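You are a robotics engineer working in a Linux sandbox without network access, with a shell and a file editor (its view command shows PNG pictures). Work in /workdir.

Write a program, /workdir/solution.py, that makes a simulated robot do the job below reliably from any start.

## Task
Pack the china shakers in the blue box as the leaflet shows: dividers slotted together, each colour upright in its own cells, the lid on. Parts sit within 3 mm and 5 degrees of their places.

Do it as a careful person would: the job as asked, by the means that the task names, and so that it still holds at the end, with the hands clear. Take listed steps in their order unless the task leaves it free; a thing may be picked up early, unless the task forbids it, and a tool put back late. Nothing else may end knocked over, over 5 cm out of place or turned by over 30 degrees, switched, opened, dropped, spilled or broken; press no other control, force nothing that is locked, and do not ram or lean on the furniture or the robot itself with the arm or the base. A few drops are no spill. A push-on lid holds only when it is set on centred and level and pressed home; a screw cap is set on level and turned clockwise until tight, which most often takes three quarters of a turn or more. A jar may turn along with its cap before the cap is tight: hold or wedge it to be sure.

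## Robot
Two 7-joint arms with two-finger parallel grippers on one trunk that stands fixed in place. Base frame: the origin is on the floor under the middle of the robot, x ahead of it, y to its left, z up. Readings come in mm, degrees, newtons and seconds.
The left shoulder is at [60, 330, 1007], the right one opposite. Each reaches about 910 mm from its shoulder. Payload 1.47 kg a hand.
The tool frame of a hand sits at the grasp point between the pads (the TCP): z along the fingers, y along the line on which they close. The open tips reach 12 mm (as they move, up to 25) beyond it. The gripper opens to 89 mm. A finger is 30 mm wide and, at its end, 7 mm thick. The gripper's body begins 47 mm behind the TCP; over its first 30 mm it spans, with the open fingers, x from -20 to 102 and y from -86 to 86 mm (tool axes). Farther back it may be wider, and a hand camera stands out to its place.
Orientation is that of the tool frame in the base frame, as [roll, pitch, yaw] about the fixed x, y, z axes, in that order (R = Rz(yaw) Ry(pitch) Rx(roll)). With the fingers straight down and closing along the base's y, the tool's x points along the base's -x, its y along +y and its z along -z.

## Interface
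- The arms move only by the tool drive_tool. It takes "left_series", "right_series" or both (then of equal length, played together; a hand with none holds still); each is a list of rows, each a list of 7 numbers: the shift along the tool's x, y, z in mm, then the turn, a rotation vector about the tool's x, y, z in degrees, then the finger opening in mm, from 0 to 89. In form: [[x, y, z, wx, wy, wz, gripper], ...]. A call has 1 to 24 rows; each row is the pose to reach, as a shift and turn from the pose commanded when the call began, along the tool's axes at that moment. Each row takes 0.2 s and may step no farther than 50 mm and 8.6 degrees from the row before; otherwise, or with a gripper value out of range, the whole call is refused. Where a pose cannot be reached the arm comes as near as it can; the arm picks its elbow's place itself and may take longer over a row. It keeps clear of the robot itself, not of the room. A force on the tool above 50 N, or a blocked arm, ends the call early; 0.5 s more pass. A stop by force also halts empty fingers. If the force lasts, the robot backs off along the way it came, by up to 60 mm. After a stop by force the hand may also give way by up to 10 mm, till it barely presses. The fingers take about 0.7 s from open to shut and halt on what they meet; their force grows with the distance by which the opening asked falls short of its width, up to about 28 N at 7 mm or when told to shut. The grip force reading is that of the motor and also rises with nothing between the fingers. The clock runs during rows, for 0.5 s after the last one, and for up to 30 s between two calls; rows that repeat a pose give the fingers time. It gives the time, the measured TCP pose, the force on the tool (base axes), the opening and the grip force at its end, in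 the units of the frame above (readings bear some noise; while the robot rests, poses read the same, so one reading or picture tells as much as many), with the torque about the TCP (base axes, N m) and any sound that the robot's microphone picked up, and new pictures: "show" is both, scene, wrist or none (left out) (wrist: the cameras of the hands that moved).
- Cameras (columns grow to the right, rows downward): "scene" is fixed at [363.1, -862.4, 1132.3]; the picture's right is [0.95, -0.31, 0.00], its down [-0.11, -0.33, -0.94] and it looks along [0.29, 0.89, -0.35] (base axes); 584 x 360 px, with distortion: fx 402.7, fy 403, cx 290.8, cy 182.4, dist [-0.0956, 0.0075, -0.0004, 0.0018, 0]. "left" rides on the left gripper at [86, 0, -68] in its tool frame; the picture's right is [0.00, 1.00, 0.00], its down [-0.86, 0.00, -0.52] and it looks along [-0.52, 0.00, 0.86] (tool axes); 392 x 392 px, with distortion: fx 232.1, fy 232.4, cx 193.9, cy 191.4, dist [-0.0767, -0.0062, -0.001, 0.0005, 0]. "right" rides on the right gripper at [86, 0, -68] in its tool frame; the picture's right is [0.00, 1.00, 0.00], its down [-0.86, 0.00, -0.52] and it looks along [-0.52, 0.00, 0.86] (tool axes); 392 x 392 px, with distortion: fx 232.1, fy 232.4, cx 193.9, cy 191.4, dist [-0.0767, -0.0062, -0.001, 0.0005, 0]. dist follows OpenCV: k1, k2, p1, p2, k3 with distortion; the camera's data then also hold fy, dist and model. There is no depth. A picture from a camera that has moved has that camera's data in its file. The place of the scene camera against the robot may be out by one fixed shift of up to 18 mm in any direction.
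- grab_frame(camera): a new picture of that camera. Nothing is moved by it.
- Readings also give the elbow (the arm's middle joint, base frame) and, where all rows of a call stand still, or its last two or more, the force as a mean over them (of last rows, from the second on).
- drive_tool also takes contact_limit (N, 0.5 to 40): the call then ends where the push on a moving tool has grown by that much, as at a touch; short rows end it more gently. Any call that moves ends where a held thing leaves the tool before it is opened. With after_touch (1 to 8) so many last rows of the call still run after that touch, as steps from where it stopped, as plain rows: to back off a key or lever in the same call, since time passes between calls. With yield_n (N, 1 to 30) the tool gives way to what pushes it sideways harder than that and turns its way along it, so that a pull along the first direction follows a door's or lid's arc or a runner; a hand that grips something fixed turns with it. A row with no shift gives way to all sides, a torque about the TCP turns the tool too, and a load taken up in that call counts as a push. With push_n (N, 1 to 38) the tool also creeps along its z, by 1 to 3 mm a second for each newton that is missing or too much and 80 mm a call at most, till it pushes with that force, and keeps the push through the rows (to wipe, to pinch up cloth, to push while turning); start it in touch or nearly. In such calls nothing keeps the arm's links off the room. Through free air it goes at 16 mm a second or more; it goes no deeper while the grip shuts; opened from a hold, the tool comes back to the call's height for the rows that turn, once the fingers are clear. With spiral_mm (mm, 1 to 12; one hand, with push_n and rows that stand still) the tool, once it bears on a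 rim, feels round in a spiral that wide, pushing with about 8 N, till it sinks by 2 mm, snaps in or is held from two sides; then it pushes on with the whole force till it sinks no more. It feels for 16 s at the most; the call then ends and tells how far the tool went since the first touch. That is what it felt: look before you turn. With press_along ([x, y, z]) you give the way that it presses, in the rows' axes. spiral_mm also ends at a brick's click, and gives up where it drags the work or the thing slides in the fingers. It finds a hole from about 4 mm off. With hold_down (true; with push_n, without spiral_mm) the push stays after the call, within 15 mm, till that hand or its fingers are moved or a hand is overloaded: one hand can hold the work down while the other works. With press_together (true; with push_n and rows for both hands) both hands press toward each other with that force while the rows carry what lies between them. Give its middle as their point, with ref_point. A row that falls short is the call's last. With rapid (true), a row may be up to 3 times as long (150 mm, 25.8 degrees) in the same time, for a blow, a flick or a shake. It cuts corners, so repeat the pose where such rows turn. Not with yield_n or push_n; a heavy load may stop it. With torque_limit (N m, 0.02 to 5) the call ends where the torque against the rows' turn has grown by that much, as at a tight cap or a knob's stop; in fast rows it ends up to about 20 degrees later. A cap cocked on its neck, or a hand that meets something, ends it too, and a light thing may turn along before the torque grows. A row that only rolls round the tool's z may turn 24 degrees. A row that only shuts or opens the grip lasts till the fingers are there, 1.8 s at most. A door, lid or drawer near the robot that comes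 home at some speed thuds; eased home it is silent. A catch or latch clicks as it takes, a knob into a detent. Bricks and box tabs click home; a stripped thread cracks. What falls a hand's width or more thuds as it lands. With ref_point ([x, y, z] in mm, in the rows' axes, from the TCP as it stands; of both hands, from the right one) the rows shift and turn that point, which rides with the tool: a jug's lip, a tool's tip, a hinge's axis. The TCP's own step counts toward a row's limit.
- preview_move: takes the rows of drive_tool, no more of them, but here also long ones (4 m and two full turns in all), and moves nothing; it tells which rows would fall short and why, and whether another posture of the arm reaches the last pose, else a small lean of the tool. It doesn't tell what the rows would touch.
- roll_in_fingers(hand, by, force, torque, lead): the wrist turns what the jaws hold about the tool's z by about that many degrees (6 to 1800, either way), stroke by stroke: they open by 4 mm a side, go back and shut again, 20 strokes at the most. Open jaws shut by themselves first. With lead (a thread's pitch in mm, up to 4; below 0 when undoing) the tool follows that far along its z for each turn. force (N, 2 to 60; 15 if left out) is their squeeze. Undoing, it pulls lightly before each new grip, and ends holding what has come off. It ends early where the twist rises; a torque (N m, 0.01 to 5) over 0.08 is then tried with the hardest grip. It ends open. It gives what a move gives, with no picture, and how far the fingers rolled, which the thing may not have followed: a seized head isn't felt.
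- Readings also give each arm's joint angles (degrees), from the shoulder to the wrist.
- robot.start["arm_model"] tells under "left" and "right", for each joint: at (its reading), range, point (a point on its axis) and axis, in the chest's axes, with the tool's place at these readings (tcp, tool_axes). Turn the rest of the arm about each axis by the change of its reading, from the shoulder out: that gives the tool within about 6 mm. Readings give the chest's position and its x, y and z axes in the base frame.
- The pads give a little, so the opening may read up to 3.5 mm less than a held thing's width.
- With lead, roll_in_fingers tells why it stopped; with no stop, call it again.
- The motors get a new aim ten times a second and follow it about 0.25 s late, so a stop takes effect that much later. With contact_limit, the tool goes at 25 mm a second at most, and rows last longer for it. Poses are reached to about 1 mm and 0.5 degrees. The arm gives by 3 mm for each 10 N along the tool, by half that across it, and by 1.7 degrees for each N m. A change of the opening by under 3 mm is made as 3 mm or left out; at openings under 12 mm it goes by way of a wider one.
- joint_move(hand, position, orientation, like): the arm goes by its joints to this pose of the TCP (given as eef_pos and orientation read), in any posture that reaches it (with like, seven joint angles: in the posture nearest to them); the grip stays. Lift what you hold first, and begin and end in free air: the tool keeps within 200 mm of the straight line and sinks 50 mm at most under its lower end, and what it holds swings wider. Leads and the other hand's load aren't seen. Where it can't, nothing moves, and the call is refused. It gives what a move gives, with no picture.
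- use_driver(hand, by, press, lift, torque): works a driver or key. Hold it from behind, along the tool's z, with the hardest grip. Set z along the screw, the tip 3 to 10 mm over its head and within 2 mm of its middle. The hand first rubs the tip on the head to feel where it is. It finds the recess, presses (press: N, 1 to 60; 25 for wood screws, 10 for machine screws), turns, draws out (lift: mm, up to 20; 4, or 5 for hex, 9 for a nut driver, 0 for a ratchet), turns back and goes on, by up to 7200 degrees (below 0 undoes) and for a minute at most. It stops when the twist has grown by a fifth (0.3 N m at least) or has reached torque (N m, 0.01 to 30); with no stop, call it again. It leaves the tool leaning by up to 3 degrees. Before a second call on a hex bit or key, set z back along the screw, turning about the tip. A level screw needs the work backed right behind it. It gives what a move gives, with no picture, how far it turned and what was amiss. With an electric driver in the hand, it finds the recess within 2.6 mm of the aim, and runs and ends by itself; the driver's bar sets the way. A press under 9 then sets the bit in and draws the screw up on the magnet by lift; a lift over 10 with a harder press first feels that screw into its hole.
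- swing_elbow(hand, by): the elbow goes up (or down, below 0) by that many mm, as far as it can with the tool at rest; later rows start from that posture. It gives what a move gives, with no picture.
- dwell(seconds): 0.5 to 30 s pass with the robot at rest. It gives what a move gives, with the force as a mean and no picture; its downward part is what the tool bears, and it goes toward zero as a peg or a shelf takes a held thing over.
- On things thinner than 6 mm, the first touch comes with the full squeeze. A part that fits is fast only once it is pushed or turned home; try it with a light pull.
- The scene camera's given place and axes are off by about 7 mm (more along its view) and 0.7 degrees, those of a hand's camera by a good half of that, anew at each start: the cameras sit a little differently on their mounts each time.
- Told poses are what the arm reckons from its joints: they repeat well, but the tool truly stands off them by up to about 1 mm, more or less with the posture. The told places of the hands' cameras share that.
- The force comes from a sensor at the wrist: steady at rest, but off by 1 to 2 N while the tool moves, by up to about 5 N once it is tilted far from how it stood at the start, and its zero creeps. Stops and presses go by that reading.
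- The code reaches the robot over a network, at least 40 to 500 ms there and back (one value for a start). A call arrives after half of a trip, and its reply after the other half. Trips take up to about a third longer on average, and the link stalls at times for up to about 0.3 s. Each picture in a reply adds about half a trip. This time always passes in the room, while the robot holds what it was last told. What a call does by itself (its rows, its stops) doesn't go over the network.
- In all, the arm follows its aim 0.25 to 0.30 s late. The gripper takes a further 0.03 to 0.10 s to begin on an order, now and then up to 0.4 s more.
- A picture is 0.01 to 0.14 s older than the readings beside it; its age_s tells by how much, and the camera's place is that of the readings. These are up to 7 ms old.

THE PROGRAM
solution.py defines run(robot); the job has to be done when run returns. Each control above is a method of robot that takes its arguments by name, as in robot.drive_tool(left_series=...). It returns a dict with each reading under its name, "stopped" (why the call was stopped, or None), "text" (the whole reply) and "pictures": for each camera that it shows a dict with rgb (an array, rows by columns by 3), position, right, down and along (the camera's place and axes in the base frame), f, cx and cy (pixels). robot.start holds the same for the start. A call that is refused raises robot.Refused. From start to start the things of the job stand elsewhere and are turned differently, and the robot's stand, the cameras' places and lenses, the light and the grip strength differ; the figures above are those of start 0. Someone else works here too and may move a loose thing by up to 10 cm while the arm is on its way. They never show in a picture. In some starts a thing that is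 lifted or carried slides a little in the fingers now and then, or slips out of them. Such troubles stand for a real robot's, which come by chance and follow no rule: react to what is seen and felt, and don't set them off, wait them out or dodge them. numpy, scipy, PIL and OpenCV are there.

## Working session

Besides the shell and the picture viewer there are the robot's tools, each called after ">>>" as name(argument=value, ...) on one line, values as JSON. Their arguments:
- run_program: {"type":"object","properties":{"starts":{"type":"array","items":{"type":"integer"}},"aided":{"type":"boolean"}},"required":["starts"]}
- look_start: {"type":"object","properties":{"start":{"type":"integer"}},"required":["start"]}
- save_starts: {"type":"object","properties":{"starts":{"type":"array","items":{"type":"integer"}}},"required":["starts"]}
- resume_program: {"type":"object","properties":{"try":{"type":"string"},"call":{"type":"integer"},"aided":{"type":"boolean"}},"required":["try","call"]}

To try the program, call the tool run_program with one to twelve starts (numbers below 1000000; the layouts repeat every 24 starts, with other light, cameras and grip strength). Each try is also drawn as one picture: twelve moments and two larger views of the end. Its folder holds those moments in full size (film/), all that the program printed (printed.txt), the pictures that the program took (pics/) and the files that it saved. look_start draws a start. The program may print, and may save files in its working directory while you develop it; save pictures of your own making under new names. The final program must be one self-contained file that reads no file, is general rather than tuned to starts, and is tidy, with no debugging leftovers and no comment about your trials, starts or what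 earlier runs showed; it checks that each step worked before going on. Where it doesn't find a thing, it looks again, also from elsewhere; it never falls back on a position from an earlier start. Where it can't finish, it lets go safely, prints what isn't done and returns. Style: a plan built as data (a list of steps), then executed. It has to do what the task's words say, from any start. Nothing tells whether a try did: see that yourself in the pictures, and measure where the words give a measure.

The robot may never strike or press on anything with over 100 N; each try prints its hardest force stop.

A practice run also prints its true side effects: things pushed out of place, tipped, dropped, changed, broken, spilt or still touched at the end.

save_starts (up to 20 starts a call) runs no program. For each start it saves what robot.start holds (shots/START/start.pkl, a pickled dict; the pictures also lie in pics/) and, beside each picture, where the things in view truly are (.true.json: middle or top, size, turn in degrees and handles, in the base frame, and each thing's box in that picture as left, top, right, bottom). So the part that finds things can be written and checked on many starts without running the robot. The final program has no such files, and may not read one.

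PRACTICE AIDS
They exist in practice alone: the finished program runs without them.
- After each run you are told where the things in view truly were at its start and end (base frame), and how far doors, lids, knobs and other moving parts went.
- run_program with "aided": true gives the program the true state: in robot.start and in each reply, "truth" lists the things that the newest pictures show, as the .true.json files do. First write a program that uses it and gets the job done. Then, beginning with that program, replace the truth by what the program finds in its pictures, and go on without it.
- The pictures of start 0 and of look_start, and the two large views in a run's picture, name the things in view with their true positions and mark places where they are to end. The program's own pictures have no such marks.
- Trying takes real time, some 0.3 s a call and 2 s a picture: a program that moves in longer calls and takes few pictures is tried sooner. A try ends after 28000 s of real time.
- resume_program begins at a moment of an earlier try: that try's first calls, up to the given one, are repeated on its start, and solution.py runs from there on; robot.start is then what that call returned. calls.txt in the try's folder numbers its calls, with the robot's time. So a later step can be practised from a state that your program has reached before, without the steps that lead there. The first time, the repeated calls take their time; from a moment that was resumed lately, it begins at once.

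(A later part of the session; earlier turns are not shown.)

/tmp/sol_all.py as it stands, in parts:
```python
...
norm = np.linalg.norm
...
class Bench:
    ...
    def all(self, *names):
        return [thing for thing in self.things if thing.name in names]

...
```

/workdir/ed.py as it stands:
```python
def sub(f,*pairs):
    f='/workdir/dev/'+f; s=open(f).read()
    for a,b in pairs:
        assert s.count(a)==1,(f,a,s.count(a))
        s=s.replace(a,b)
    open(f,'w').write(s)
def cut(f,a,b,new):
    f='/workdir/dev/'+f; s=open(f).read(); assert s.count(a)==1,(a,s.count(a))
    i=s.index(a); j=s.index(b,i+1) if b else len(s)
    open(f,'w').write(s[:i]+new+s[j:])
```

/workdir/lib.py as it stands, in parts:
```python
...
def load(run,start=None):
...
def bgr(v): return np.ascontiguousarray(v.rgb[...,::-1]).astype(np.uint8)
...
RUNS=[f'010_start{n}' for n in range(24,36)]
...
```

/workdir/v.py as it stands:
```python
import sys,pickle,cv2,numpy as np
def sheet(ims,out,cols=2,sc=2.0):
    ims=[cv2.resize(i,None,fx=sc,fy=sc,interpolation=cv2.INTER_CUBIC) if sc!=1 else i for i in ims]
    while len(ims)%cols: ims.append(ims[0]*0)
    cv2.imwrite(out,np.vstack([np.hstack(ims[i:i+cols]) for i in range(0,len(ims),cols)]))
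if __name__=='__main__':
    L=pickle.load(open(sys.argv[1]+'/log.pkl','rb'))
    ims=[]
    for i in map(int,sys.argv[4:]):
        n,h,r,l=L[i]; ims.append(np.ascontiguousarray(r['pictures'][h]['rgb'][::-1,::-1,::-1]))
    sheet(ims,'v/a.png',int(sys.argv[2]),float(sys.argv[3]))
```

```bash
cd /workdir && cat dev/p9_moves.py; cat dev/lib.py; cat dev/ed.py
```

```text
# --------------------------------------------------------------------------
# Choosing grasps and places
# --------------------------------------------------------------------------

# A way to hold a part: the tool's pose in the part's frame, the part's width there, and the opening to come with.
Grasp = namedtuple('Grasp', 'pose width opening cost')

# How a kind of part is handled: its grasps, the turns that leave it as it is, how many degrees the fingers may
# be off when they shut, how far it goes down into its place, and the force that presses it home.
Handling = namedtuple('Handling', 'grasps turns give depth press')

# A part to be taken by a hand, with the tool's pose in the part's frame as it stands, and where it is to go.
Move = namedtuple('Move', 'cost hand part grasp turn goal')
NO_MOVE = Move(np.inf, *[None] * 5)


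def pinch(point, lean, depth, width, room, cost=0.0):
    """The fingers reach `depth` beyond the point, leaning about the line on which they shut."""
    pose = shift(*point) @ turn(y=lean) @ FINGERS_DOWN @ shift(z=depth - tip_depth(width))
    return Grasp(pose, width, width + 2 * room, cost)


def head_grasps(shape):
    return [pinch((0, 0, 56), lean, 8 - abs(lean) / 12, 2 * shape.width_at(shape.band), 7) for lean in range(-36, 37, 6)]


def body_grasps(shape):
    return [pinch((0, 0, height), lean, 7, 2 * shape.width_at(height - 4), 8, abs(height - 24) / 8)
            for height in (22, 30) for lean in range(-115, 116, 5) if abs(lean) > 25]


def divider_grasps(along):
    return [pinch((x, 0, 34), lean, 12 - abs(lean) / 4, 3, 5.5, abs(x - along[0]) / 20) for x in along for lean in range(-24, 25, 8)]


def tab_grasps():
    grasps = [pinch((0, 0, LID_TOP + 10), lean, 7 - abs(lean) / 4, 12, 8) for lean in range(-24, 25, 8)]
    return [grasp._replace(pose=turn(z=side) @ grasp.pose) for grasp in grasps for side in (-90, 90)]


ROUND, HALVES = range(0, 360, 15), (0, 180)
HANDLING = {'long divider': Handling(divider_grasps((12, -12)), HALVES, 8, RIM - FLOOR, 25),
            'short divider': Handling(divider_grasps((0,)), HALVES, 8, RIM - FLOOR, 25),
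            'lid': Handling(tab_grasps(), (0,), 12, RIM - LEDGE, 38),
            **{name: Handling(head_grasps(shape), ROUND, 0, RIM - FLOOR, 0) for name, shape in SHAKERS.items()}}


def easiest(bench, hand, poses, costs, gap, skip, lift=0.0, bound=np.inf):
    """The cost and index of the tool pose that is easiest to reach, also `lift` higher, and has most room."""
    poses = np.array(poses)
    costs = costs + np.maximum(hand.strain(poses), hand.strain(raised(poses, lift)))
    best = bound, None
    for k in np.argsort(costs)[:60]:
        if costs[k] >= best[0]:
            break
        room = min(bench.clearance(hand.skin(raised(poses[k], height), gap), skip, 8) for height in (0, 12))
        cost = costs[k] + (8 - room) ** 2 / 12 if room > 1 else np.inf
        if cost < best[0]:
            best = cost, k
    return best if best[1] is not None else (np.inf, None)


def best_pick(bench, hand, part, grasp, bound=np.inf):
    """The cost of taking the part so, and the turn about its z with which to do it."""
    handling = HANDLING[part.name]
    options = list(itertools.product(handling.turns, range(0, handling.give + 1, 2)))
    poses = [hand.leant(part.pose @ turn(z=angle) @ grasp.pose, give) for angle, give in options]
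    skip = [part] + [clips for clips in bench.clips if part.name in DIVIDERS]
    cost, k = easiest(bench, hand, poses, np.array(options)[:, 1] / 2 + grasp.cost, grasp.opening, skip, 0, bound)
    return cost, None if k is None else options[k][0]


def release_gap(width):
    return max(width + 8, 14)


def best_seat(bench, hand, part, grasp, place, bound=np.inf):
    """The cost of putting the part in its place with this grasp, and its pose there in the box's frame."""
    handling = HANDLING[part.name]
    seats = [place @ turn(z=angle) for angle in handling.turns]
    poses = [bench.box.pose @ seat @ grasp.pose for seat in seats]
    cost, k = easiest(bench, hand, poses, 0.0, release_gap(grasp.width), [part], handling.depth + 3, bound)
    return cost, None if k is None else seats[k]


def packing_move(bench, parts, place):
    """The easiest way to bring one of the parts straight to its place."""
    best = NO_MOVE
    for part, hand in itertools.product(parts, bench.hands):
        extra = part.tilt / 10 + (hand is not bench.active) + norm(part.middle - hand.shoulder) / 50
        for grasp in sorted(HANDLING[part.name].grasps, key=lambda grasp: grasp.pose[2, 2]):
            put, seat = best_seat(bench, hand, part, grasp, place, best.cost - extra)
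            if seat is not None:
                take, angle = best_pick(bench, hand, part, grasp, best.cost - extra - put)
                if angle is not None:
                    best = Move(extra + put + take, hand, part, grasp, angle, seat)
    return best


def free_spots(bench, part, keep_out, room):
    """Level places with so much room around them, and their costs: the less room, the more."""
    spots = bench.table.grid[::2, ::2].reshape(-1, 3)
    spots = spots[bench.table.top.depth(spots) > 40 + room / 2]
    level = np.ones(len(spots), bool)
    for board in bench.all('board'):
        inside = (board.shape.high[0, :2] - np.abs(apply(inv(board.pose), spots)[:, :2])).min(1)
        spots[inside > 0, 2] = TABLE + BOARD
        level &= np.abs(inside) > room * 0.7
    others = [thing for thing in bench.standing + bench.clips + keep_out if thing is not part and thing.name != 'board']
    free = np.min([thing.distance(spots + 12 * UP) for thing in others], axis=0)
    chosen = level & (free > room) & (norm((spots - bench.box.middle)[:, :2], axis=1) > 90)
    return spots[chosen], np.maximum(70 - free[chosen], 0) / 15


def best_set_down(bench, hand, part, grasp, poses, costs, bound=np.inf):
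    """The cost of setting the part down in the easiest of these poses, and that pose."""
    cost, k = easiest(bench, hand, poses @ grasp.pose, costs, release_gap(grasp.width), [part], 15, bound)
    return cost, None if k is None else poses[k]


def spot_poses(bench, part, spots, costs, tilts):
    """Poses of a shaker resting at the spots, with these tilts and any yaw."""
    ways = [turn(z=yaw) @ turn(y=tilt) @ shift(*-part.shape.middle) for tilt in tilts for yaw in ROUND]
    ways = np.array([raised(way, -apply(way, part.shape.skin(5))[:, 2].min()) for way in ways])
    poses = np.array([shift(*spot) @ ways for spot in spots]).reshape(-1, 4, 4)
    return poses, np.add.outer(costs, np.repeat(np.abs(np.subtract(tilts, tilts[0])) / 3, len(ROUND))).ravel()


def standing_move(bench, part, spots, costs):
    """The easiest way to stand a shaker upright at one of the spots."""
    best = NO_MOVE
    poses, costs = spot_poses(bench, part, spots, costs, (0, -9, 9))
    grasps = HANDLING[part.name].grasps + body_grasps(part.shape) * bool(part.tilt > 25)
    for hand, grasp in itertools.product(bench.hands if len(poses) else (), grasps):
        least = (costs + hand.strain(poses @ grasp.pose)).min()
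        take, angle = best_pick(bench, hand, part, grasp, best.cost - least) if least < best.cost else (np.inf, None)
        if angle is not None:
            put, goal = best_set_down(bench, hand, part, grasp, poses, costs, best.cost - take)
            if goal is not None:
                best = Move(take + put, hand, part, grasp, angle, goal)
    return best


def laying_move(bench, part, keep_out):
    """A way to lay a shaker down elsewhere, so that it can be stood up from there."""
    spots, costs = free_spots(bench, part, keep_out, 45)
    costs = costs + np.abs(norm(spots[:, None] - bench.table.shoulders, axis=2) - 620).min(1) / 30
    order = np.argsort(costs)[:8]
    bench.things.remove(part)
    try:
        for spot, heading in itertools.product(spots[order], range(0, 360, 45)):
            lying = part.at(shift(*spot) @ turn(z=heading) @ turn(y=95) @ shift(*-part.shape.middle))
            lying.pose = raised(lying.pose, spot[2] - lying.skin(5)[:, 2].min())
            goals = np.array([lying.pose @ turn(z=angle) for angle in HALVES])
            best = NO_MOVE
            for hand, grasp in itertools.product(bench.hands, body_grasps(part.shape)):
                put, goal = best_set_down(bench, hand, part, grasp, goals, 0.0, best.cost)
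                take, angle = best_pick(bench, hand, part, grasp, best.cost - put) if goal is not None else (np.inf, None)
                if angle is not None:
                    best = Move(take + put, hand, part, grasp, angle, goal)
            if best.hand and standing_move(bench, lying, spot[None], np.zeros(1)).hand:
                return best
    finally:
        bench.things.append(part)
    return NO_MOVE


def relay_move(bench, part, keep_out=()):
    """A way to get a shaker upright, at a free spot from where it can be packed."""
    packers = [hand for hand in bench.hands if norm((bench.box.middle - hand.shoulder)[:2]) < 715]
    spots, costs = free_spots(bench, part, list(keep_out), 35)
    reach = np.min([norm((spots - hand.shoulder)[:, :2], axis=1) for hand in packers or bench.hands], axis=0)
    costs = costs + np.maximum(reach - 690, 0) / 15 + norm(spots - part.middle, axis=1) / 150
    move = standing_move(bench, part, spots, costs)
    return move if move.hand or part.tilt < 25 else laying_move(bench, part, list(keep_out))
cat: dev/ed.py: No such file or directory
```

```bash
cd /workdir && ls; cat lib.py; cat ed.py; cat dev/xlib.py dev/x2.py dev/x3.py
```

```text
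dev
ed.py
lib.py
meas.py
pics
runs
shots
solution.py
start0
t.py
t2.py
t_find.py
v
v.py
import pickle,glob,types,sys,time,cv2,numpy as np
from v import sheet
np.set_printoptions(precision=2,suppress=True,linewidth=200)
src=''.join(open(f).read() for f in sorted(glob.glob('/workdir/dev/p[0-9]*.py')))
open('/tmp/sol_all.py','w').write(src)
def LOG(*a): pass
exec(compile(src,'/tmp/sol_all.py','exec'),globals())
class Fake:
    def __init__(s,start): s.start=start
def load(run,start=None):
    L=pickle.load(open(f'/workdir/runs/{run}/log.pkl','rb'))
    st=L[0][2] if L[0][0]=='start' else pickle.load(open(f'/workdir/shots/{run.split("start")[1]}/start.pkl','rb'))
    H={s:Hand(Fake(st),s) for s in ('left','right')}
    V={}
    for k,s in enumerate(H): V[-1-k]=View(H[s],st['pictures'][s]); V[-1-k].name='start'
    for i,(n,h,r,l) in enumerate(L):
        if h is None: continue
        H[h].read(l); V[i]=View(H[h],r['pictures'][h]); V[i].name=n; V[i].truth=r.get('truth')
    return H,V,L
def bgr(v): return np.ascontiguousarray(v.rgb[...,::-1]).astype(np.uint8)
def truths(L):
    T={}
    for n,h,r,l in L:
        if n=='lift': break
        for t in r.get('truth') or []:
            c=np.array(t['centre']); k=T.setdefault(t['name'],[])
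            if all(norm(c-np.array(u['centre']))>12 for u in k): k.append(t)
    return T
class Plot:
    def __init__(s,xr,yr,step=(.2,.2),n=700):
        s.xr,s.yr,s.n=xr,yr,n; s.im=np.full((n,n,3),255,np.uint8)
        for x in np.arange(np.ceil(xr[0]/step[0])*step[0],xr[1],step[0]):
            u=int(s.uv(x,0)[0]); s.im[:,u]=215; cv2.putText(s.im,f'{x:.3g}' if abs(x)>1e-6 else '0',(u+1,n-4),0,.35,(0,0,0))
        for y in np.arange(np.ceil(yr[0]/step[1])*step[1],yr[1],step[1]):
            u=int(s.uv(0,y)[1]); s.im[min(u,n-1)]=215; cv2.putText(s.im,f'{y:.3g}' if abs(y)>1e-6 else '0',(1,u-2),0,.35,(0,0,0))
    def uv(s,x,y): return (x-s.xr[0])/(s.xr[1]-s.xr[0])*s.n,(s.yr[1]-y)/(s.yr[1]-s.yr[0])*s.n
    def dots(s,x,y,c,r=1):
        for u,v in zip(*s.uv(np.array(x),np.array(y))): cv2.circle(s.im,(int(u),int(v)),r,c,-1)
COL={'red':(0,0,255),'yellow':(0,200,220),'blue':(255,0,0),'green':(0,170,0),'white':(255,0,255),'black':(0,0,0),'cream':(220,220,0),'card':(20,70,140),'navy':(120,40,0),'wood':(100,170,255),'tab':(80,0,140),'table':(150,150,150)}
def tonemap(v):
    o=np.zeros((392,392,3))+60.
    for k in ('table','wood','card','tab','white','cream','black','navy','red','yellow','blue','green'):
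        t=v.tone(k)[...,None]; o=o*(1-t)+t*np.array(COL[k])
    return o.astype(np.uint8)
def draw(v,things,sc=3,others=(),im=None):
    a=cv2.resize(bgr(v),None,fx=sc,fy=sc,interpolation=cv2.INTER_CUBIC) if im is None else im
    for t in things:
        f=trace(t,v,others,2)
        if f:
            uv=v.project(apply(t.pose,f.points)); w=misses(f,1.8)[1]
            for p,x in zip(uv,w): cv2.circle(a,tuple(((p+.5)*sc*16-8).astype(int)),10 if sc<2.5 else 18,(0,255,0) if x>.3 else (0,0,255) if x<.1 else (0,255,255),-1,cv2.LINE_AA,4)
    return a
def crop(v,things,pt,r,size=400,others=(),dots=True):
    c=v.project(np.array(pt,float)); rp=r*232/max(apply(inv(v.pose),pt)[2],30); sc=size/(2*rp)
    M=np.array([[sc,0,size/2-sc*c[0]],[0,sc,size/2-sc*c[1]]]); a=cv2.warpAffine(bgr(v),M,(size,size),flags=cv2.INTER_CUBIC)
    for t in things if dots else ():
        f=trace(t,v,others,2)
        if f:
            uv=v.project(apply(t.pose,f.points)); w=misses(f,1.8)[1]
            for p,x in zip(uv@M[:,:2].T+M[:,2],w): cv2.circle(a,tuple((p*16).astype(int)),18,(0,255,0) if x>.3 else (0,0,255) if x<.1 else (0,255,255),-1,cv2.LINE_AA,4)
    return a
def xyyaw(T): return np.r_[T[:3,3],bearing(T[:3,0])]
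from scipy.spatial import cKDTree
def measure(make,params,jobs,free=None,rounds=(3,2,2,2),sig=3.0):
    """jobs: list of (freedom dict, views, hands, others, things using make)"""
    free=free or list(params)
    for reach in rounds:
        sh=make(**params); dsh=[make(**{**params,k:params[k]+0.01}) for k in free]
        N=np.eye(len(free))/sig**2; b=np.zeros(len(free)); res=[]
        for freedom,views,hands,others,using in jobs:
            for t in using: t.shape=sh
            fit(freedom,views,others,(reach,),hands)
            movers=list(freedom)+list(hands); n=6*len(movers); P=len(free)
            A=np.zeros((n+P,n+P)); A[:n,:n]=np.diag(np.concatenate([freedom.get(m,MOUNT_DOUBT) for m in movers])**-2.); g=np.zeros(n+P)
            for t in using:
                for v in views:
                    f=trace(t,v,others,reach)
                    if not f: continue
                    w_,wt=misses(f,reach*.5); wt=wt*min(1,np.sqrt(40/len(wt))); lo,lc=levers(f); J=np.zeros((len(wt),n+P))
                    i=movers.index(t); J[:,6*i:6*i+6]=lo
                    if v.hand in movers: i=movers.index(v.hand); J[:,6*i:6*i+6]=lc
                    eye=apply(inv(t.pose),v.eye)
                    for k,s2 in enumerate(dsh):
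                        pts=s2.edges[:,0] if isinstance(s2,Blocks) else s2.outline(eye).points
                        d,ix=cKDTree(pts).query(f.points); J[:,n+k]=np.where(d<.1,((pts[ix]-f.points)*lo[:,:3]).sum(1)/0.01,0)
                    A+=J.T@(J*wt[:,None]); g+=J.T@(w_*wt); res.append(w_[wt>.05])
            K=A[n:,:n]@inv(A[:n,:n]); N+=A[n:,n:]-K@A[:n,n:]; b+=g[n:]-K@g[:n]
        d=np.linalg.solve(N,b)
        for k,x in zip(free,d): params[k]=float(params[k]+x)
    print({k:round(v,2) for k,v in params.items()},'sd',np.sqrt(np.diag(inv(N))),'rms',np.concatenate(res).std())
    return params
def fixes(H): return ' '.join(f'{h.side[0]}{np.r_[h.fix[:3,3],turn_of(h.fix)]}' for h in H.values())
def rv(v,T,o,ex,ey,xr,yr,sc,grid=10,gam=1):
    xs=np.arange(xr[0],xr[1],1/sc);ys=np.arange(yr[1],yr[0],-1/sc);X,Y=np.meshgrid(xs,ys)
    uv=v.project(apply(T,np.array(o)+X[...,None]*np.array(ex)+Y[...,None]*np.array(ey))).astype(np.float32)
    im=cv2.remap((255*(bgr(v)/255)**gam).astype(np.uint8),uv,None,cv2.INTER_CUBIC); o=im.copy()
    for x in range(int(np.ceil(xr[0]/grid))*grid,int(xr[1]),grid): u=int(round((x-xr[0])*sc)); o[:,u]=(0,255,255); cv2.putText(im,str(x),(u,10),0,.33,(0,255,255))
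    for y in range(int(np.floor(yr[1]/grid))*grid,int(yr[0]),-grid): u=int(round((yr[1]-y)*sc)); o[u]=(0,255,255); cv2.putText(im,str(y),(0,u),0,.33,(0,255,255))
    return cv2.addWeighted(im,.8,o,.2,0)
FR=(20,20,1,.1,.1,10)
def calib(run):
    H,V,L=load(run); T=truths(L); t=T['blue shaker box'][0]; ref=shift(*t['centre'][:2],740)@turn(z=t['yaw'])
    for h in H.values():
        box=Thing('box',BOX,ref); vs=[v for v in V.values() if v.hand is h and v.name!='lift' and (norm(v.eye-box.middle)<420 or v.name=='start')]
        fit({box:FR},vs,reaches=(12,8,5,3,2),hands=[h])
        if len(vs)>3:
            for v in V.values():
                if v.hand is h: v.told=shift(*ref[:3,3]-box.pose[:3,3])@v.told
    return H,V,L,T,Thing('box',BOX,ref)
def cal(run):
    import os
    f=f'/tmp/cal_{run}.pkl'
    if not os.path.exists(f):
        H,V,L,T,box=calib(run); pickle.dump(({s:h.fix for s,h in H.items()},{i:v.told for i,v in V.items()},box.pose),open(f,'wb'))
    H,V,L=load(run); fx,told,bp=pickle.load(open(f,'rb'))
    for s in H: H[s].fix=fx[s]
    for i in V: V[i].told=told[i]
    return H,V,L,truths(L),Thing('box',bp)
RUNS=[f'010_start{n}' for n in range(24,36)]
def survey(V): return [v for v in V.values() if v.name in('survey','box','start')]

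def bench_of(run):
    H,V,L,T,box=cal(run); b=Bench(Fake(L[0][2])); b.hands=list(H.values()); b.views=survey(V); b.table=Table(b.hands)
    for v in b.views: b.table.add(v)
    return b,T
def tr(T,name):
    return [t for k in T if k.startswith(name) and 'box' not in k for t in T[k]]
def stocked(run):
    b,T=bench_of(run); b.things=[Thing(n,p) for n,p in pickle.load(open(f'/tmp/things_{run}.pkl','rb'))]
    return b,T
def sub(f,*pairs):
    f='/workdir/dev/'+f; s=open(f).read()
    for a,b in pairs:
        assert s.count(a)==1,(f,a,s.count(a))
        s=s.replace(a,b)
    open(f,'w').write(s)
def cut(f,a,b,new):
    f='/workdir/dev/'+f; s=open(f).read(); assert s.count(a)==1,(a,s.count(a))
    i=s.index(a); j=s.index(b,i+1) if b else len(s)
    open(f,'w').write(s[:i]+new+s[j:])
import numpy as np, pickle, time, cv2
from scipy.spatial.transform import Rotation as Rot
def rpy(v): return Rot.from_euler('xyz', v, degrees=True).as_matrix()
def Rz(a): return Rot.from_euler('z', a, degrees=True).as_matrix()
def Ry(a): return Rot.from_euler('y', a, degrees=True).as_matrix()
def Rx(a): return Rot.from_euler('x', a, degrees=True).as_matrix()
DOWN=np.diag([-1.,1,-1])
def tool(yaw=0,pitch=0): return Rz(yaw)@Ry(pitch)@DOWN
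CAMP=np.array([86,0,-68.]); CAMA=np.array([-0.5178,0,0.8555])
class X:
    def __init__(s,robot):
        s.r=robot; s.last=robot.start; s.g={h:robot.start[h+'_finger_gap'] for h in('left','right')}; s.log=[]
        s.cmd={h:s.pose(h) for h in ('left','right')}
    def pose(s,h): return np.array(s.last[h+'_eef_pos']),rpy(s.last[h+'_orientation'])
    def go(s,h,p,R=None,g=None,step=45,hold=1,**kw):
        p=np.array(p,float)
        if R is None: R=s.cmd[h][1]
        if g is not None: s.g[h]=g
        while True:
            p0,R0=s.cmd[h]
            d=R0.T@(p-p0); w=Rot.from_matrix(R0.T@R).as_rotvec(degrees=True)
            n=int(max(1,np.ceil(np.linalg.norm(d)/step),np.ceil(np.linalg.norm(w)/8)))
            m=min(n,24-hold)
            rows=[list(d*(i/n))+list(w*(i/n))+[min(89,s.g[h])] for i in list(range(1,m+1))+[m]*hold]
            t=time.time()
            s.last=s.r.drive_tool(**{h+'_series':[[float(x) for x in r] for r in rows]},**kw)
            s.cmd[h]=(p0+R0@d*m/n,R0@Rot.from_rotvec(w*m/n,degrees=True).as_matrix())
            pm,Rm=s.pose(h)
            print(h,'t',s.last['t'],'err',np.round(pm-s.cmd[h][0],1),round(Rot.from_matrix(Rm@s.cmd[h][1].T).magnitude()*57.3,2),'stop',s.last['stopped'],'F',s.last[h+'_ft_force'],'gap',s.last[h+'_finger_gap'],'J',s.last[h+'_joint angles'],'real %.1f'%(time.time()-t))
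            if s.last['stopped'] or np.linalg.norm(pm-s.cmd[h][0])>8:
                print(s.last['text']); s.cmd[h]=(pm,Rm); return s.last
            if m==n: return s.last
    def aim(s,h,pt,dist,yaw,pitch,**kw):
        R=tool(yaw,pitch); return s.go(h,np.array(pt)-R@(CAMP+dist*CAMA),R,**kw)
    def snap(s,h,name):
        r=s.r.grab_frame(camera=h)
        s.log.append((name,h,r,s.last))
        pickle.dump(s.log,open('log.pkl','wb'))
        return r
SH={'left':np.array([60,330,1007.]),'right':np.array([60,-330,1007.])}
def like(h,p,R):
    d=np.array(p)-SH[h]; az=np.degrees(np.arctan2(d[1],d[0])); s=-1 if h=='left' else 1
    yaw=np.degrees(np.arctan2(R[1,0],R[0,0])); j7=(az-yaw+180)%360-180
    return [s*az,10,0,95,0,75,s*j7]
def jm(x,h,p,R):
    t=time.time()
    x.last=x.r.joint_move(hand=h,position=[float(v) for v in p],orientation=[float(v) for v in Rot.from_matrix(R).as_euler('xyz',degrees=True)],like=[float(v) for v in like(h,p,R)])
    x.cmd[h]=(np.array(p,float),R)
    print('jm',h,x.last['t'],x.last[h+'_eef_pos'],x.last[h+'_joint angles'],time.time()-t)
def lean(az,a): return Rot.from_rotvec(np.array([np.sin(np.radians(az)),-np.cos(np.radians(az)),0])*a,degrees=True).as_matrix()
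def aimR(x,h,pt,dist,R,**kw): return x.go(h,np.array(pt)-R@(CAMP+dist*CAMA),R,**kw)
import pickle,time
def run(robot):
    LOG=[('start',None,robot.start,robot.start)]
    H=[Hand(robot,s) for s in ('left','right')]
    out=open('dbg.txt','w')
    def snap(h,name):
        r=robot.grab_frame(camera=h.side); LOG.append((name,h.side,r,h.reply)); return View(h,r['pictures'][h.side])
    table=Table(H)
    for h in H: table.add(View(h,robot.start['pictures'][h.side]))
    try:
        for h in sorted(H,key=lambda h:abs(h.pose[1,3])):
            h.order=0.; h.repose(h.rest); h.open_to(0)
        cur=None
        for k in range(20):
            w=table.wanted()
            best=max(((gain(h,p,f,*w)*(1 if h is cur else 0.6),h,p) for h in H for f in [h.open_field()] for p in lookouts(h,table)),key=lambda x:x[0])
            g,h,p=best
            print(k,round(g),h.side,p[:3,3].round(),round(h.spin(p)),lean_and_yaw(p)[0].round(),h.reply['t'],file=out,flush=True)
            if g<22: break
            if cur and cur is not h: cur.move(cur.rest)
            cur=h; h.move(p); table.add(snap(h,'survey'))
        cur.move(cur.rest)
        T={}
        for t in robot.start['truth']: T.setdefault(t['name'],[]).append(t)
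        box=np.array(T['blue shaker box'][0]['centre'])
        def view(h,pt,spin,ln,d,name):
            A=bearing(pt-h.shoulder); R=tool_pose((0,0,0),A+spin,polar(A,ln))
            ray=h.mount[:3,:3]@unit(np.array([0,-.2,1]))
            P=shift(*(pt-R[:3,:3]@(h.mount[:3,3]+d*ray)))@R
            while h.slack(P)<10: P=shift(*unit(h.shoulder-P[:3,3])*[5,5,0])@P
            h.move(P); snap(h,name)
        h=H[0]
        for sp in (100,0,-100): view(h,box,sp,12,260,'box')
        if box[1]<350:
            h.move(h.rest); h=H[1]
            for sp in (100,0,-100): view(h,box,sp,25,270,'box')
        def near(name,p,r):
            c=[t for t in r['truth'] if t['name']==name]
            return min(c,key=lambda t:norm(np.array(t['centre'])-p)) if c else None
        def truth(): 
            r=robot.grab_frame(camera=h.side); LOG.append(('lift',h.side,r,h.reply)); return r
        todo=[min(T['long divider'],key=lambda t:norm(np.array(t['centre'])-h.shoulder))]
        todo+=[t for n in T if 'china' in n for t in T[n] if t['tilt']<3 and norm((np.array(t['centre'])-h.shoulder)[:2])<690][:5]
        for t in todo:
            name=t['name']; c=np.array(t['centre']); div='div' in name
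            for again in range(2):
                A=bearing(c-h.shoulder)
                yaw=t['yaw'] if div else A
                if abs(wrap(yaw-A))>90: yaw+=180
                gap=14 if div else 44
                G=tool_pose(c+UP*((20-22+25) if div else (31-14+23)),yaw)
                if div and h.slack(G)<0: G=shift(*-polar(yaw,25))@G
                h.move(raised(G,130),gap=gap); h.move(raised(G,40))
                t2=near(name,c,truth())
                if t2 is None or norm(np.array(t2['centre'])-c)<3: break
                print('MOVED',name,c,t2,file=out); t=t2; c=np.array(t['centre']); h.move(raised(G,130))
            if h.slack(G)<-3 or t2 is None: h.move(raised(G,130)); continue
            h.move(G,step=20); h.open_to(0)
            s=f'{name} t={h.reply["t"]} gap {h.gap}'
            lost=False
            for P in (raised(G,60),shift(*-polar(A,60),130)@G@turn(z=40),shift(*-polar(A,20),130)@G,raised(G,12)):
                h.move(P); r=truth(); t2=near(name,P[:3,3],r)
                if t2: s+=f' | {h.gap} {(apply(inv(h.pose),t2["centre"])-apply(inv(G),c)).round(1)} {t2["tilt"]}'
                if h.gap<1.5: lost=True; s+=f' LOST {t2} {h.reply["text"][-200:]!r}'; break
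            print(s,file=out,flush=True)
            if not lost:
                h.drive(h.route([raised(G,-2)],5),contact_limit=4); h.open_to(gap); h.move(raised(G,130))
            else: h.move(raised(G,130))
    except Trouble as e: print(e); print(e,file=out)
    pickle.dump(LOG,open('log.pkl','wb'))
def run(robot):
    out=open('dbg.txt','w'); np.set_printoptions(precision=2,suppress=True,linewidth=200)
    h=Hand(robot,'left'); h.repose(h.rest); h.open_to(20)
    M=frame(h.mount[:3,:3],(86,0,-68))
    def err(P,g): return np.r_[P[:3,3]-g[:3,3],turn_of(P@inv(g))]
    def cam(): return camera_pose(robot.grab_frame(camera='left')['pictures']['left'])@inv(M)
    g=tool_pose((600,200,950),0); cmd=h.pose
    for d in ((0,0,0,0),(60,0,0,0),(0,-60,0,30),(0,0,-50,0),(0.5,0,0,0),(0.5,0,0,0),(0.5,0,0,0.2),(0,0,0,0.2),(0,2,0,0),(0,-2,0,0),(0,0,10,0),(-60,60,40,-30)):
        g=shift(*d[:3])@g@turn(z=-d[3])
        P=h.way(cmd,g)+[g]
        h.read(robot.drive_tool(left_series=h.rows(cmd,P))); cmd=g
        print(d,'\n  reply',err(h.pose,g),'cam',err(cam(),g),file=out)
        h.read(robot.dwell(seconds=1.0)); print('  dwell',err(h.pose,g),'cam',err(cam(),g),file=out)
    R=Hand(robot,'right'); R.repose(R.rest)
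    for lean in (0,7):
        R.move(R.over(10,650,60+100,-90,lean)); s=''
        for d in range(705,765,5):
            r=robot.preview_move(right_series=R.rows(R.pose,[R.over(10,d,60,-90,lean)])); s+=f'\n{d} {R.slack(R.over(10,d,60,-90,lean)):.0f} {r["text"][:110]}'
        print(lean,s,file=out)
```

View /workdir/start0/pics/000_scene.png

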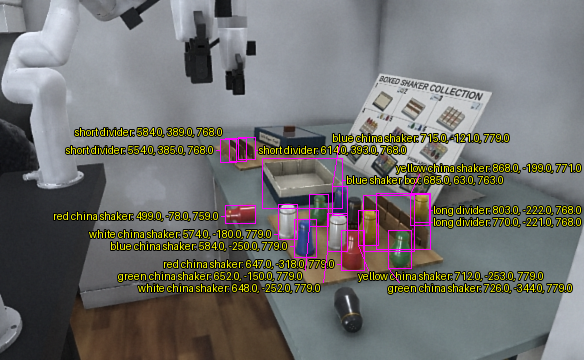

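```bash
cd /workdir && ls shots | tr '\n' ' '; python3 - <<'E'
import json,glob,numpy as np
for n in range(24):
    T={}
    for f in glob.glob(f'shots/{n}/pics/*.true.json'):
        d=json.load(open(f)); d=d if isinstance(d,list) else d.get('things',d)
        for t in d:
            c=np.array(t['centre']); k=T.setdefault(t['name'],[])
            if all(np.linalg.norm(c-np.array(u['centre']))>12 for u in k): k.append(t)
    if not T: print(n,'-'); continue
    def s(t): return f"({t['centre'][0]:.0f},{t['centre'][1]:.0f},{t['yaw']:.0f})"
    print(n,'box',*map(s,T.get('blue shaker box',[])),'L',*map(s,T.get('long divider',[])),'S',*map(s,T.get('short divider',[])),'|',*[f"{k[0]}({t['centre'][0]:.0f},{t['centre'][1]:.0f},t{t['tilt']:.0f})" for k in T if 'china' in k for t in T[k] if t['tilt']>3 or t['centre'][0]>760])
E
```

```text
0 1 10 11 12 13 14 15 17 18 19 2 20 21 22 23 3 4 5 6 7 8 9 0 box (685,63,86) L (770,-221,-91) (803,-222,-91) S (554,385,-82) (584,389,-82) (614,393,-82) | r(499,-78,t90) y(868,-199,t0)
1 box (639,73,15) L (765,-220,-90) (798,-220,-90) S (559,349,-80) (589,354,-80) (618,359,-80) | y(858,-177,t0) b(776,-33,t97) g(870,-256,t0)
2 box (465,467,159) L (752,307,-44) (775,330,-44) S (181,605,-48) (204,625,-48) (226,645,-48) | y(825,399,t0) b(596,365,t17) g(801,181,t0)
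3 box (647,79,92) L (743,-229,-94) (776,-231,-94) S (560,390,-90) (590,390,-90) (620,390,-90) | r(875,-305,t0) b(717,-73,t16)
4 box (637,84,-165) L (747,-195,-84) (780,-192,-84) S (567,389,-91) (597,389,-91) (627,388,-91) | r(846,-308,t0) y(861,-231,t0)
5 box (656,80,-30) L (757,-227,-91) (790,-228,-91) S (560,376,-88) (590,376,-88) (620,377,-88) | y(840,-272,t0)
6 box (711,89,81) L (765,-220,-90) (798,-220,-90) S (567,378,-89) (597,378,-89) (627,378,-89) | y(869,-259,t0) b(534,-260,t18)
7 box (658,72,-41) L (765,-220,-90) (798,-220,-90) S (542,360,-87) (572,361,-87) (602,363,-87) | g(874,-161,t0) w(873,-260,t0)
8 box (635,94,122) L (748,-243,-102) (781,-250,-102) S (553,391,-88) (583,392,-88) (613,393,-88) | r(872,-252,t0) y(870,-320,t0)
9 box (635,79,93) L (758,-244,-94) (791,-247,-94) S (566,369,-87) (595,371,-87) (625,373,-87) | b(733,-52,t97) b(791,-92,t15)
10 box (704,62,-65) L (765,-220,-90) (798,-220,-90) S (564,349,-86) (594,351,-86) (624,354,-86) | r(532,-84,t16) y(862,-194,t0) y(870,-272,t0) w(530,-194,t15)
11 box (644,158,-86) L (765,-170,-90) (798,-170,-90) S (560,440,-90) (590,440,-90) (620,440,-90) | r(508,2,t90) g(656,21,t102) g(854,-161,t0) w(795,-353,t94)
12 box (632,154,-77) L (765,-170,-90) (798,-170,-90) S (554,439,-85) (584,442,-85) (614,444,-85) | r(862,-148,t0) b(530,-209,t15) b(642,8,t97) g(557,38,t102) g(869,-243,t0) w(769,21,t94)
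13 box (605,97,-98) L (752,-197,-91) (785,-197,-91) S (553,381,-79) (583,387,-79) (612,392,-79) | r(819,-76,t0) y(849,-258,t0)
14 box (597,113,105) L (765,-220,-90) (798,-220,-90) S (547,386,-90) (577,386,-90) (607,386,-90) | r(848,-163,t0) b(730,-39,t97) g(639,-17,t100) g(851,-241,t0)
15 box (678,191,69) L (763,-132,-91) (796,-133,-91) S (569,520,-101) (599,514,-101) (628,509,-101) | r(854,-58,t0) r(549,23,t18) y(858,-116,t0) b(685,23,t16)
16 -
17 box (610,67,-86) L (752,-235,-92) (785,-236,-92) S (559,359,-81) (588,364,-81) (618,368,-81) | g(645,-61,t53)
18 box (709,77,91) L (765,-220,-90) (798,-220,-90) S (553,341,-82) (583,345,-82) (612,349,-82) | g(869,-243,t0)
19 box (667,93,-90) L (765,-220,-90) (798,-220,-90) S (569,393,-88) (599,394,-88) (629,395,-88) | y(862,-278,t0) b(533,-282,t17) b(760,-66,t16)
20 box (674,96,108) L (765,-220,-90) (798,-220,-90) S (560,390,-90) (590,390,-90) (620,390,-90) | r(509,-43,t90) b(790,-405,t97) g(691,-38,t65)
21 box (671,68,-143) L (765,-220,-90) (798,-220,-90) S (560,390,-90) (590,390,-90) (620,390,-90) | y(862,-166,t0)
22 box (646,136,16) L (765,-220,-90) (798,-220,-90) S (566,405,-90) (596,405,-90) (626,405,-90) | r(847,-302,t0) r(534,-344,t19) y(870,-241,t0) b(703,-66,t16)
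23 box (636,102,-50) L (757,-226,-94) (790,-229,-94) S (550,410,-94) (580,408,-94) (610,406,-94) | b(790,-77,t18) w(857,-272,t0)
```

```bash
cd /workdir && export OMP_NUM_THREADS=1 OPENBLAS_NUM_THREADS=1 && cat v.py && ls runs/010_start24 runs/010_start24/pics | head -20 && python3 - <<'E'
from lib import *
ims=[]
for run in RUNS[:2]:
    H,V,L=load(run)
    ls=[v for v in V.values() if v.name=='lift']
    ims+=[bgr(v) for v in ls[:4]]
cv2.imwrite('v/a.png',np.vstack([np.hstack(ims[:4]),np.hstack(ims[4:])]))
E
```

```text
import sys,pickle,cv2,numpy as np
def sheet(ims,out,cols=2,sc=2.0):
    ims=[cv2.resize(i,None,fx=sc,fy=sc,interpolation=cv2.INTER_CUBIC) if sc!=1 else i for i in ims]
    while len(ims)%cols: ims.append(ims[0]*0)
    cv2.imwrite(out,np.vstack([np.hstack(ims[i:i+cols]) for i in range(0,len(ims),cols)]))
if __name__=='__main__':
    L=pickle.load(open(sys.argv[1]+'/log.pkl','rb'))
    ims=[]
    for i in map(int,sys.argv[4:]):
        n,h,r,l=L[i]; ims.append(np.ascontiguousarray(r['pictures'][h]['rgb'][::-1,::-1,::-1]))
    sheet(ims,'v/a.png',int(sys.argv[2]),float(sys.argv[3]))
runs/010_start24:
calls.txt
dbg.txt
film
film.png
log.pkl
pics
printed.txt
solution.py

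runs/010_start24/pics:
000_left.json
000_left.png
000_right.json
000_right.png
000_scene.json
000_scene.png
008_left.json
008_left.png
011_left.jsonTraceback (most recent call last):
  File "<stdin>", line 7, in <module>
    return _nx.concatenate(arrs, 1, dtype=dtype, casting=casting)
           ~~~~~~~~~~~~~~~^^^^^^^^^^^^^^^^^^^^^^^^^^^^^^^^^^^^^^^
ValueError: need at least one array to concatenate
```

View /workdir/v/a.png

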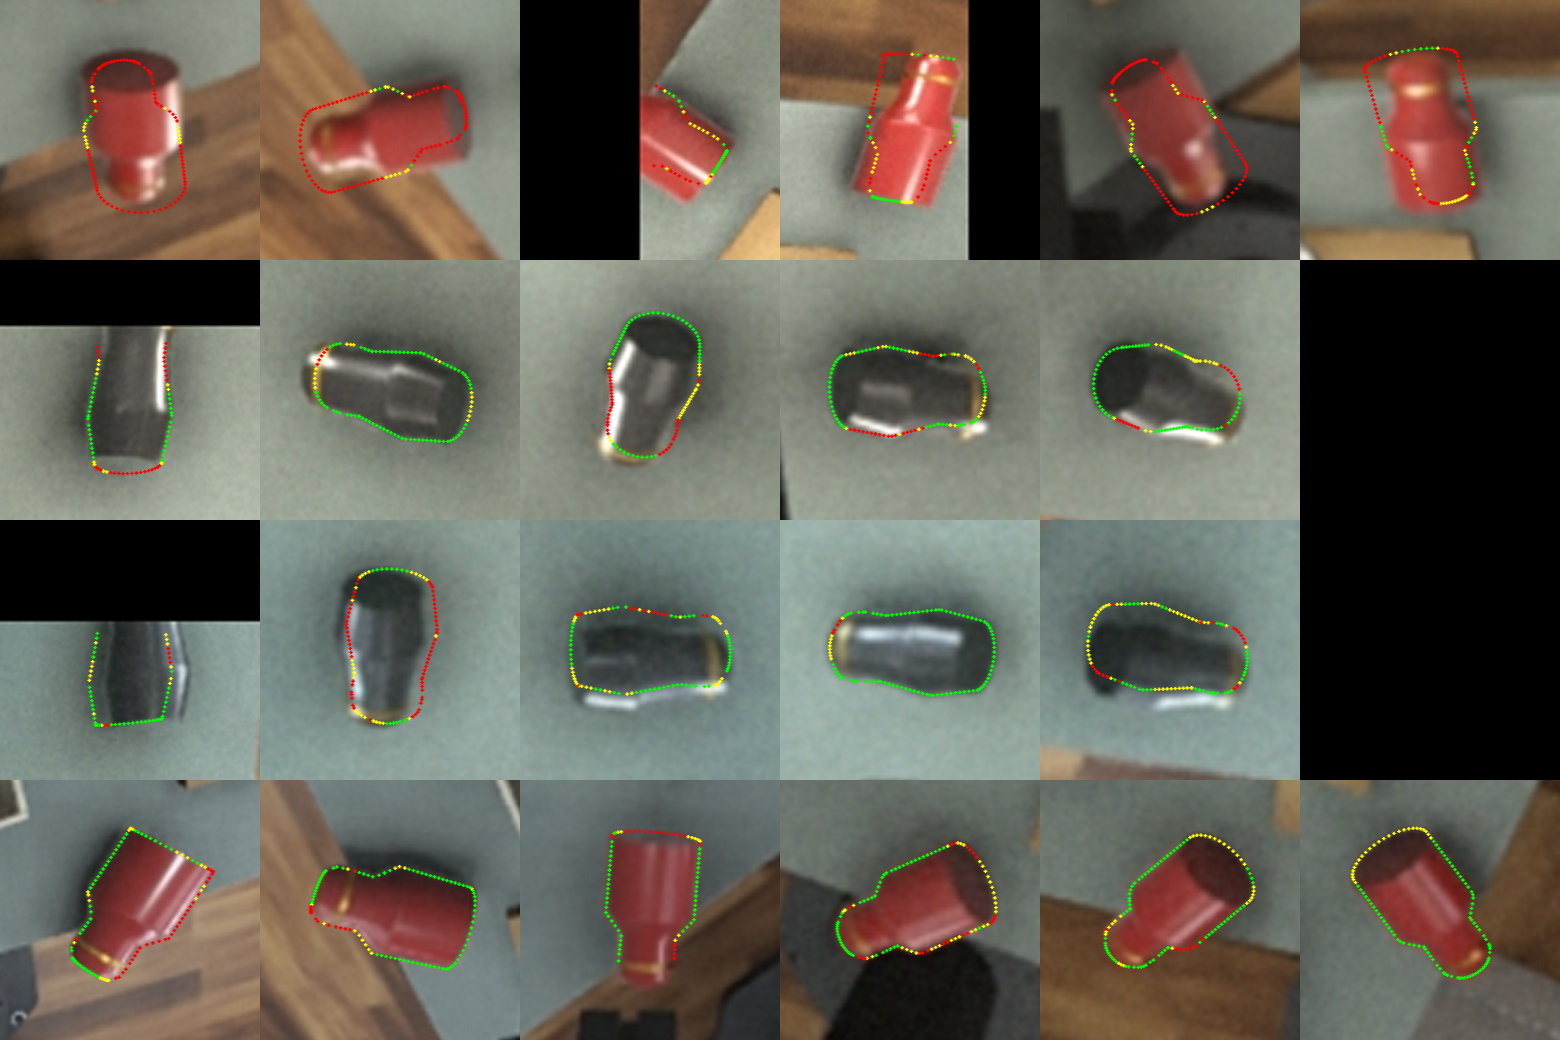

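```bash
cd /workdir && export OMP_NUM_THREADS=1 OPENBLAS_NUM_THREADS=1 && python3 - <<'E'
from lib import *
ims=[]
for run in RUNS:
    H,V,L=load(run)
    ls=[v for v in V.values() if v.name=='lift']
    print(run,len(ls),[round(v.gap) for v in ls[:5]])
    if len(ls)>4 and ls[2].gap<5 and len(ims)<8: ims+=[bgr(v) for v in ls[:4]]
cv2.imwrite('v/a.png',np.vstack([np.hstack(ims[:4]),np.hstack(ims[4:])]))
E
```

```text
010_start24 0 []
010_start25 0 []
010_start26 30 [14, 3, 3, 3, 3]
010_start27 30 [14, 3, 3, 3, 3]
010_start28 30 [14, 3, 3, 3, 3]
010_start29 30 [14, 3, 3, 3, 3]
010_start30 0 []
010_start31 0 []
010_start32 4 [14, 3, 3, 3]
010_start33 30 [14, 3, 3, 3, 3]
010_start34 0 []
010_start35 0 []
```

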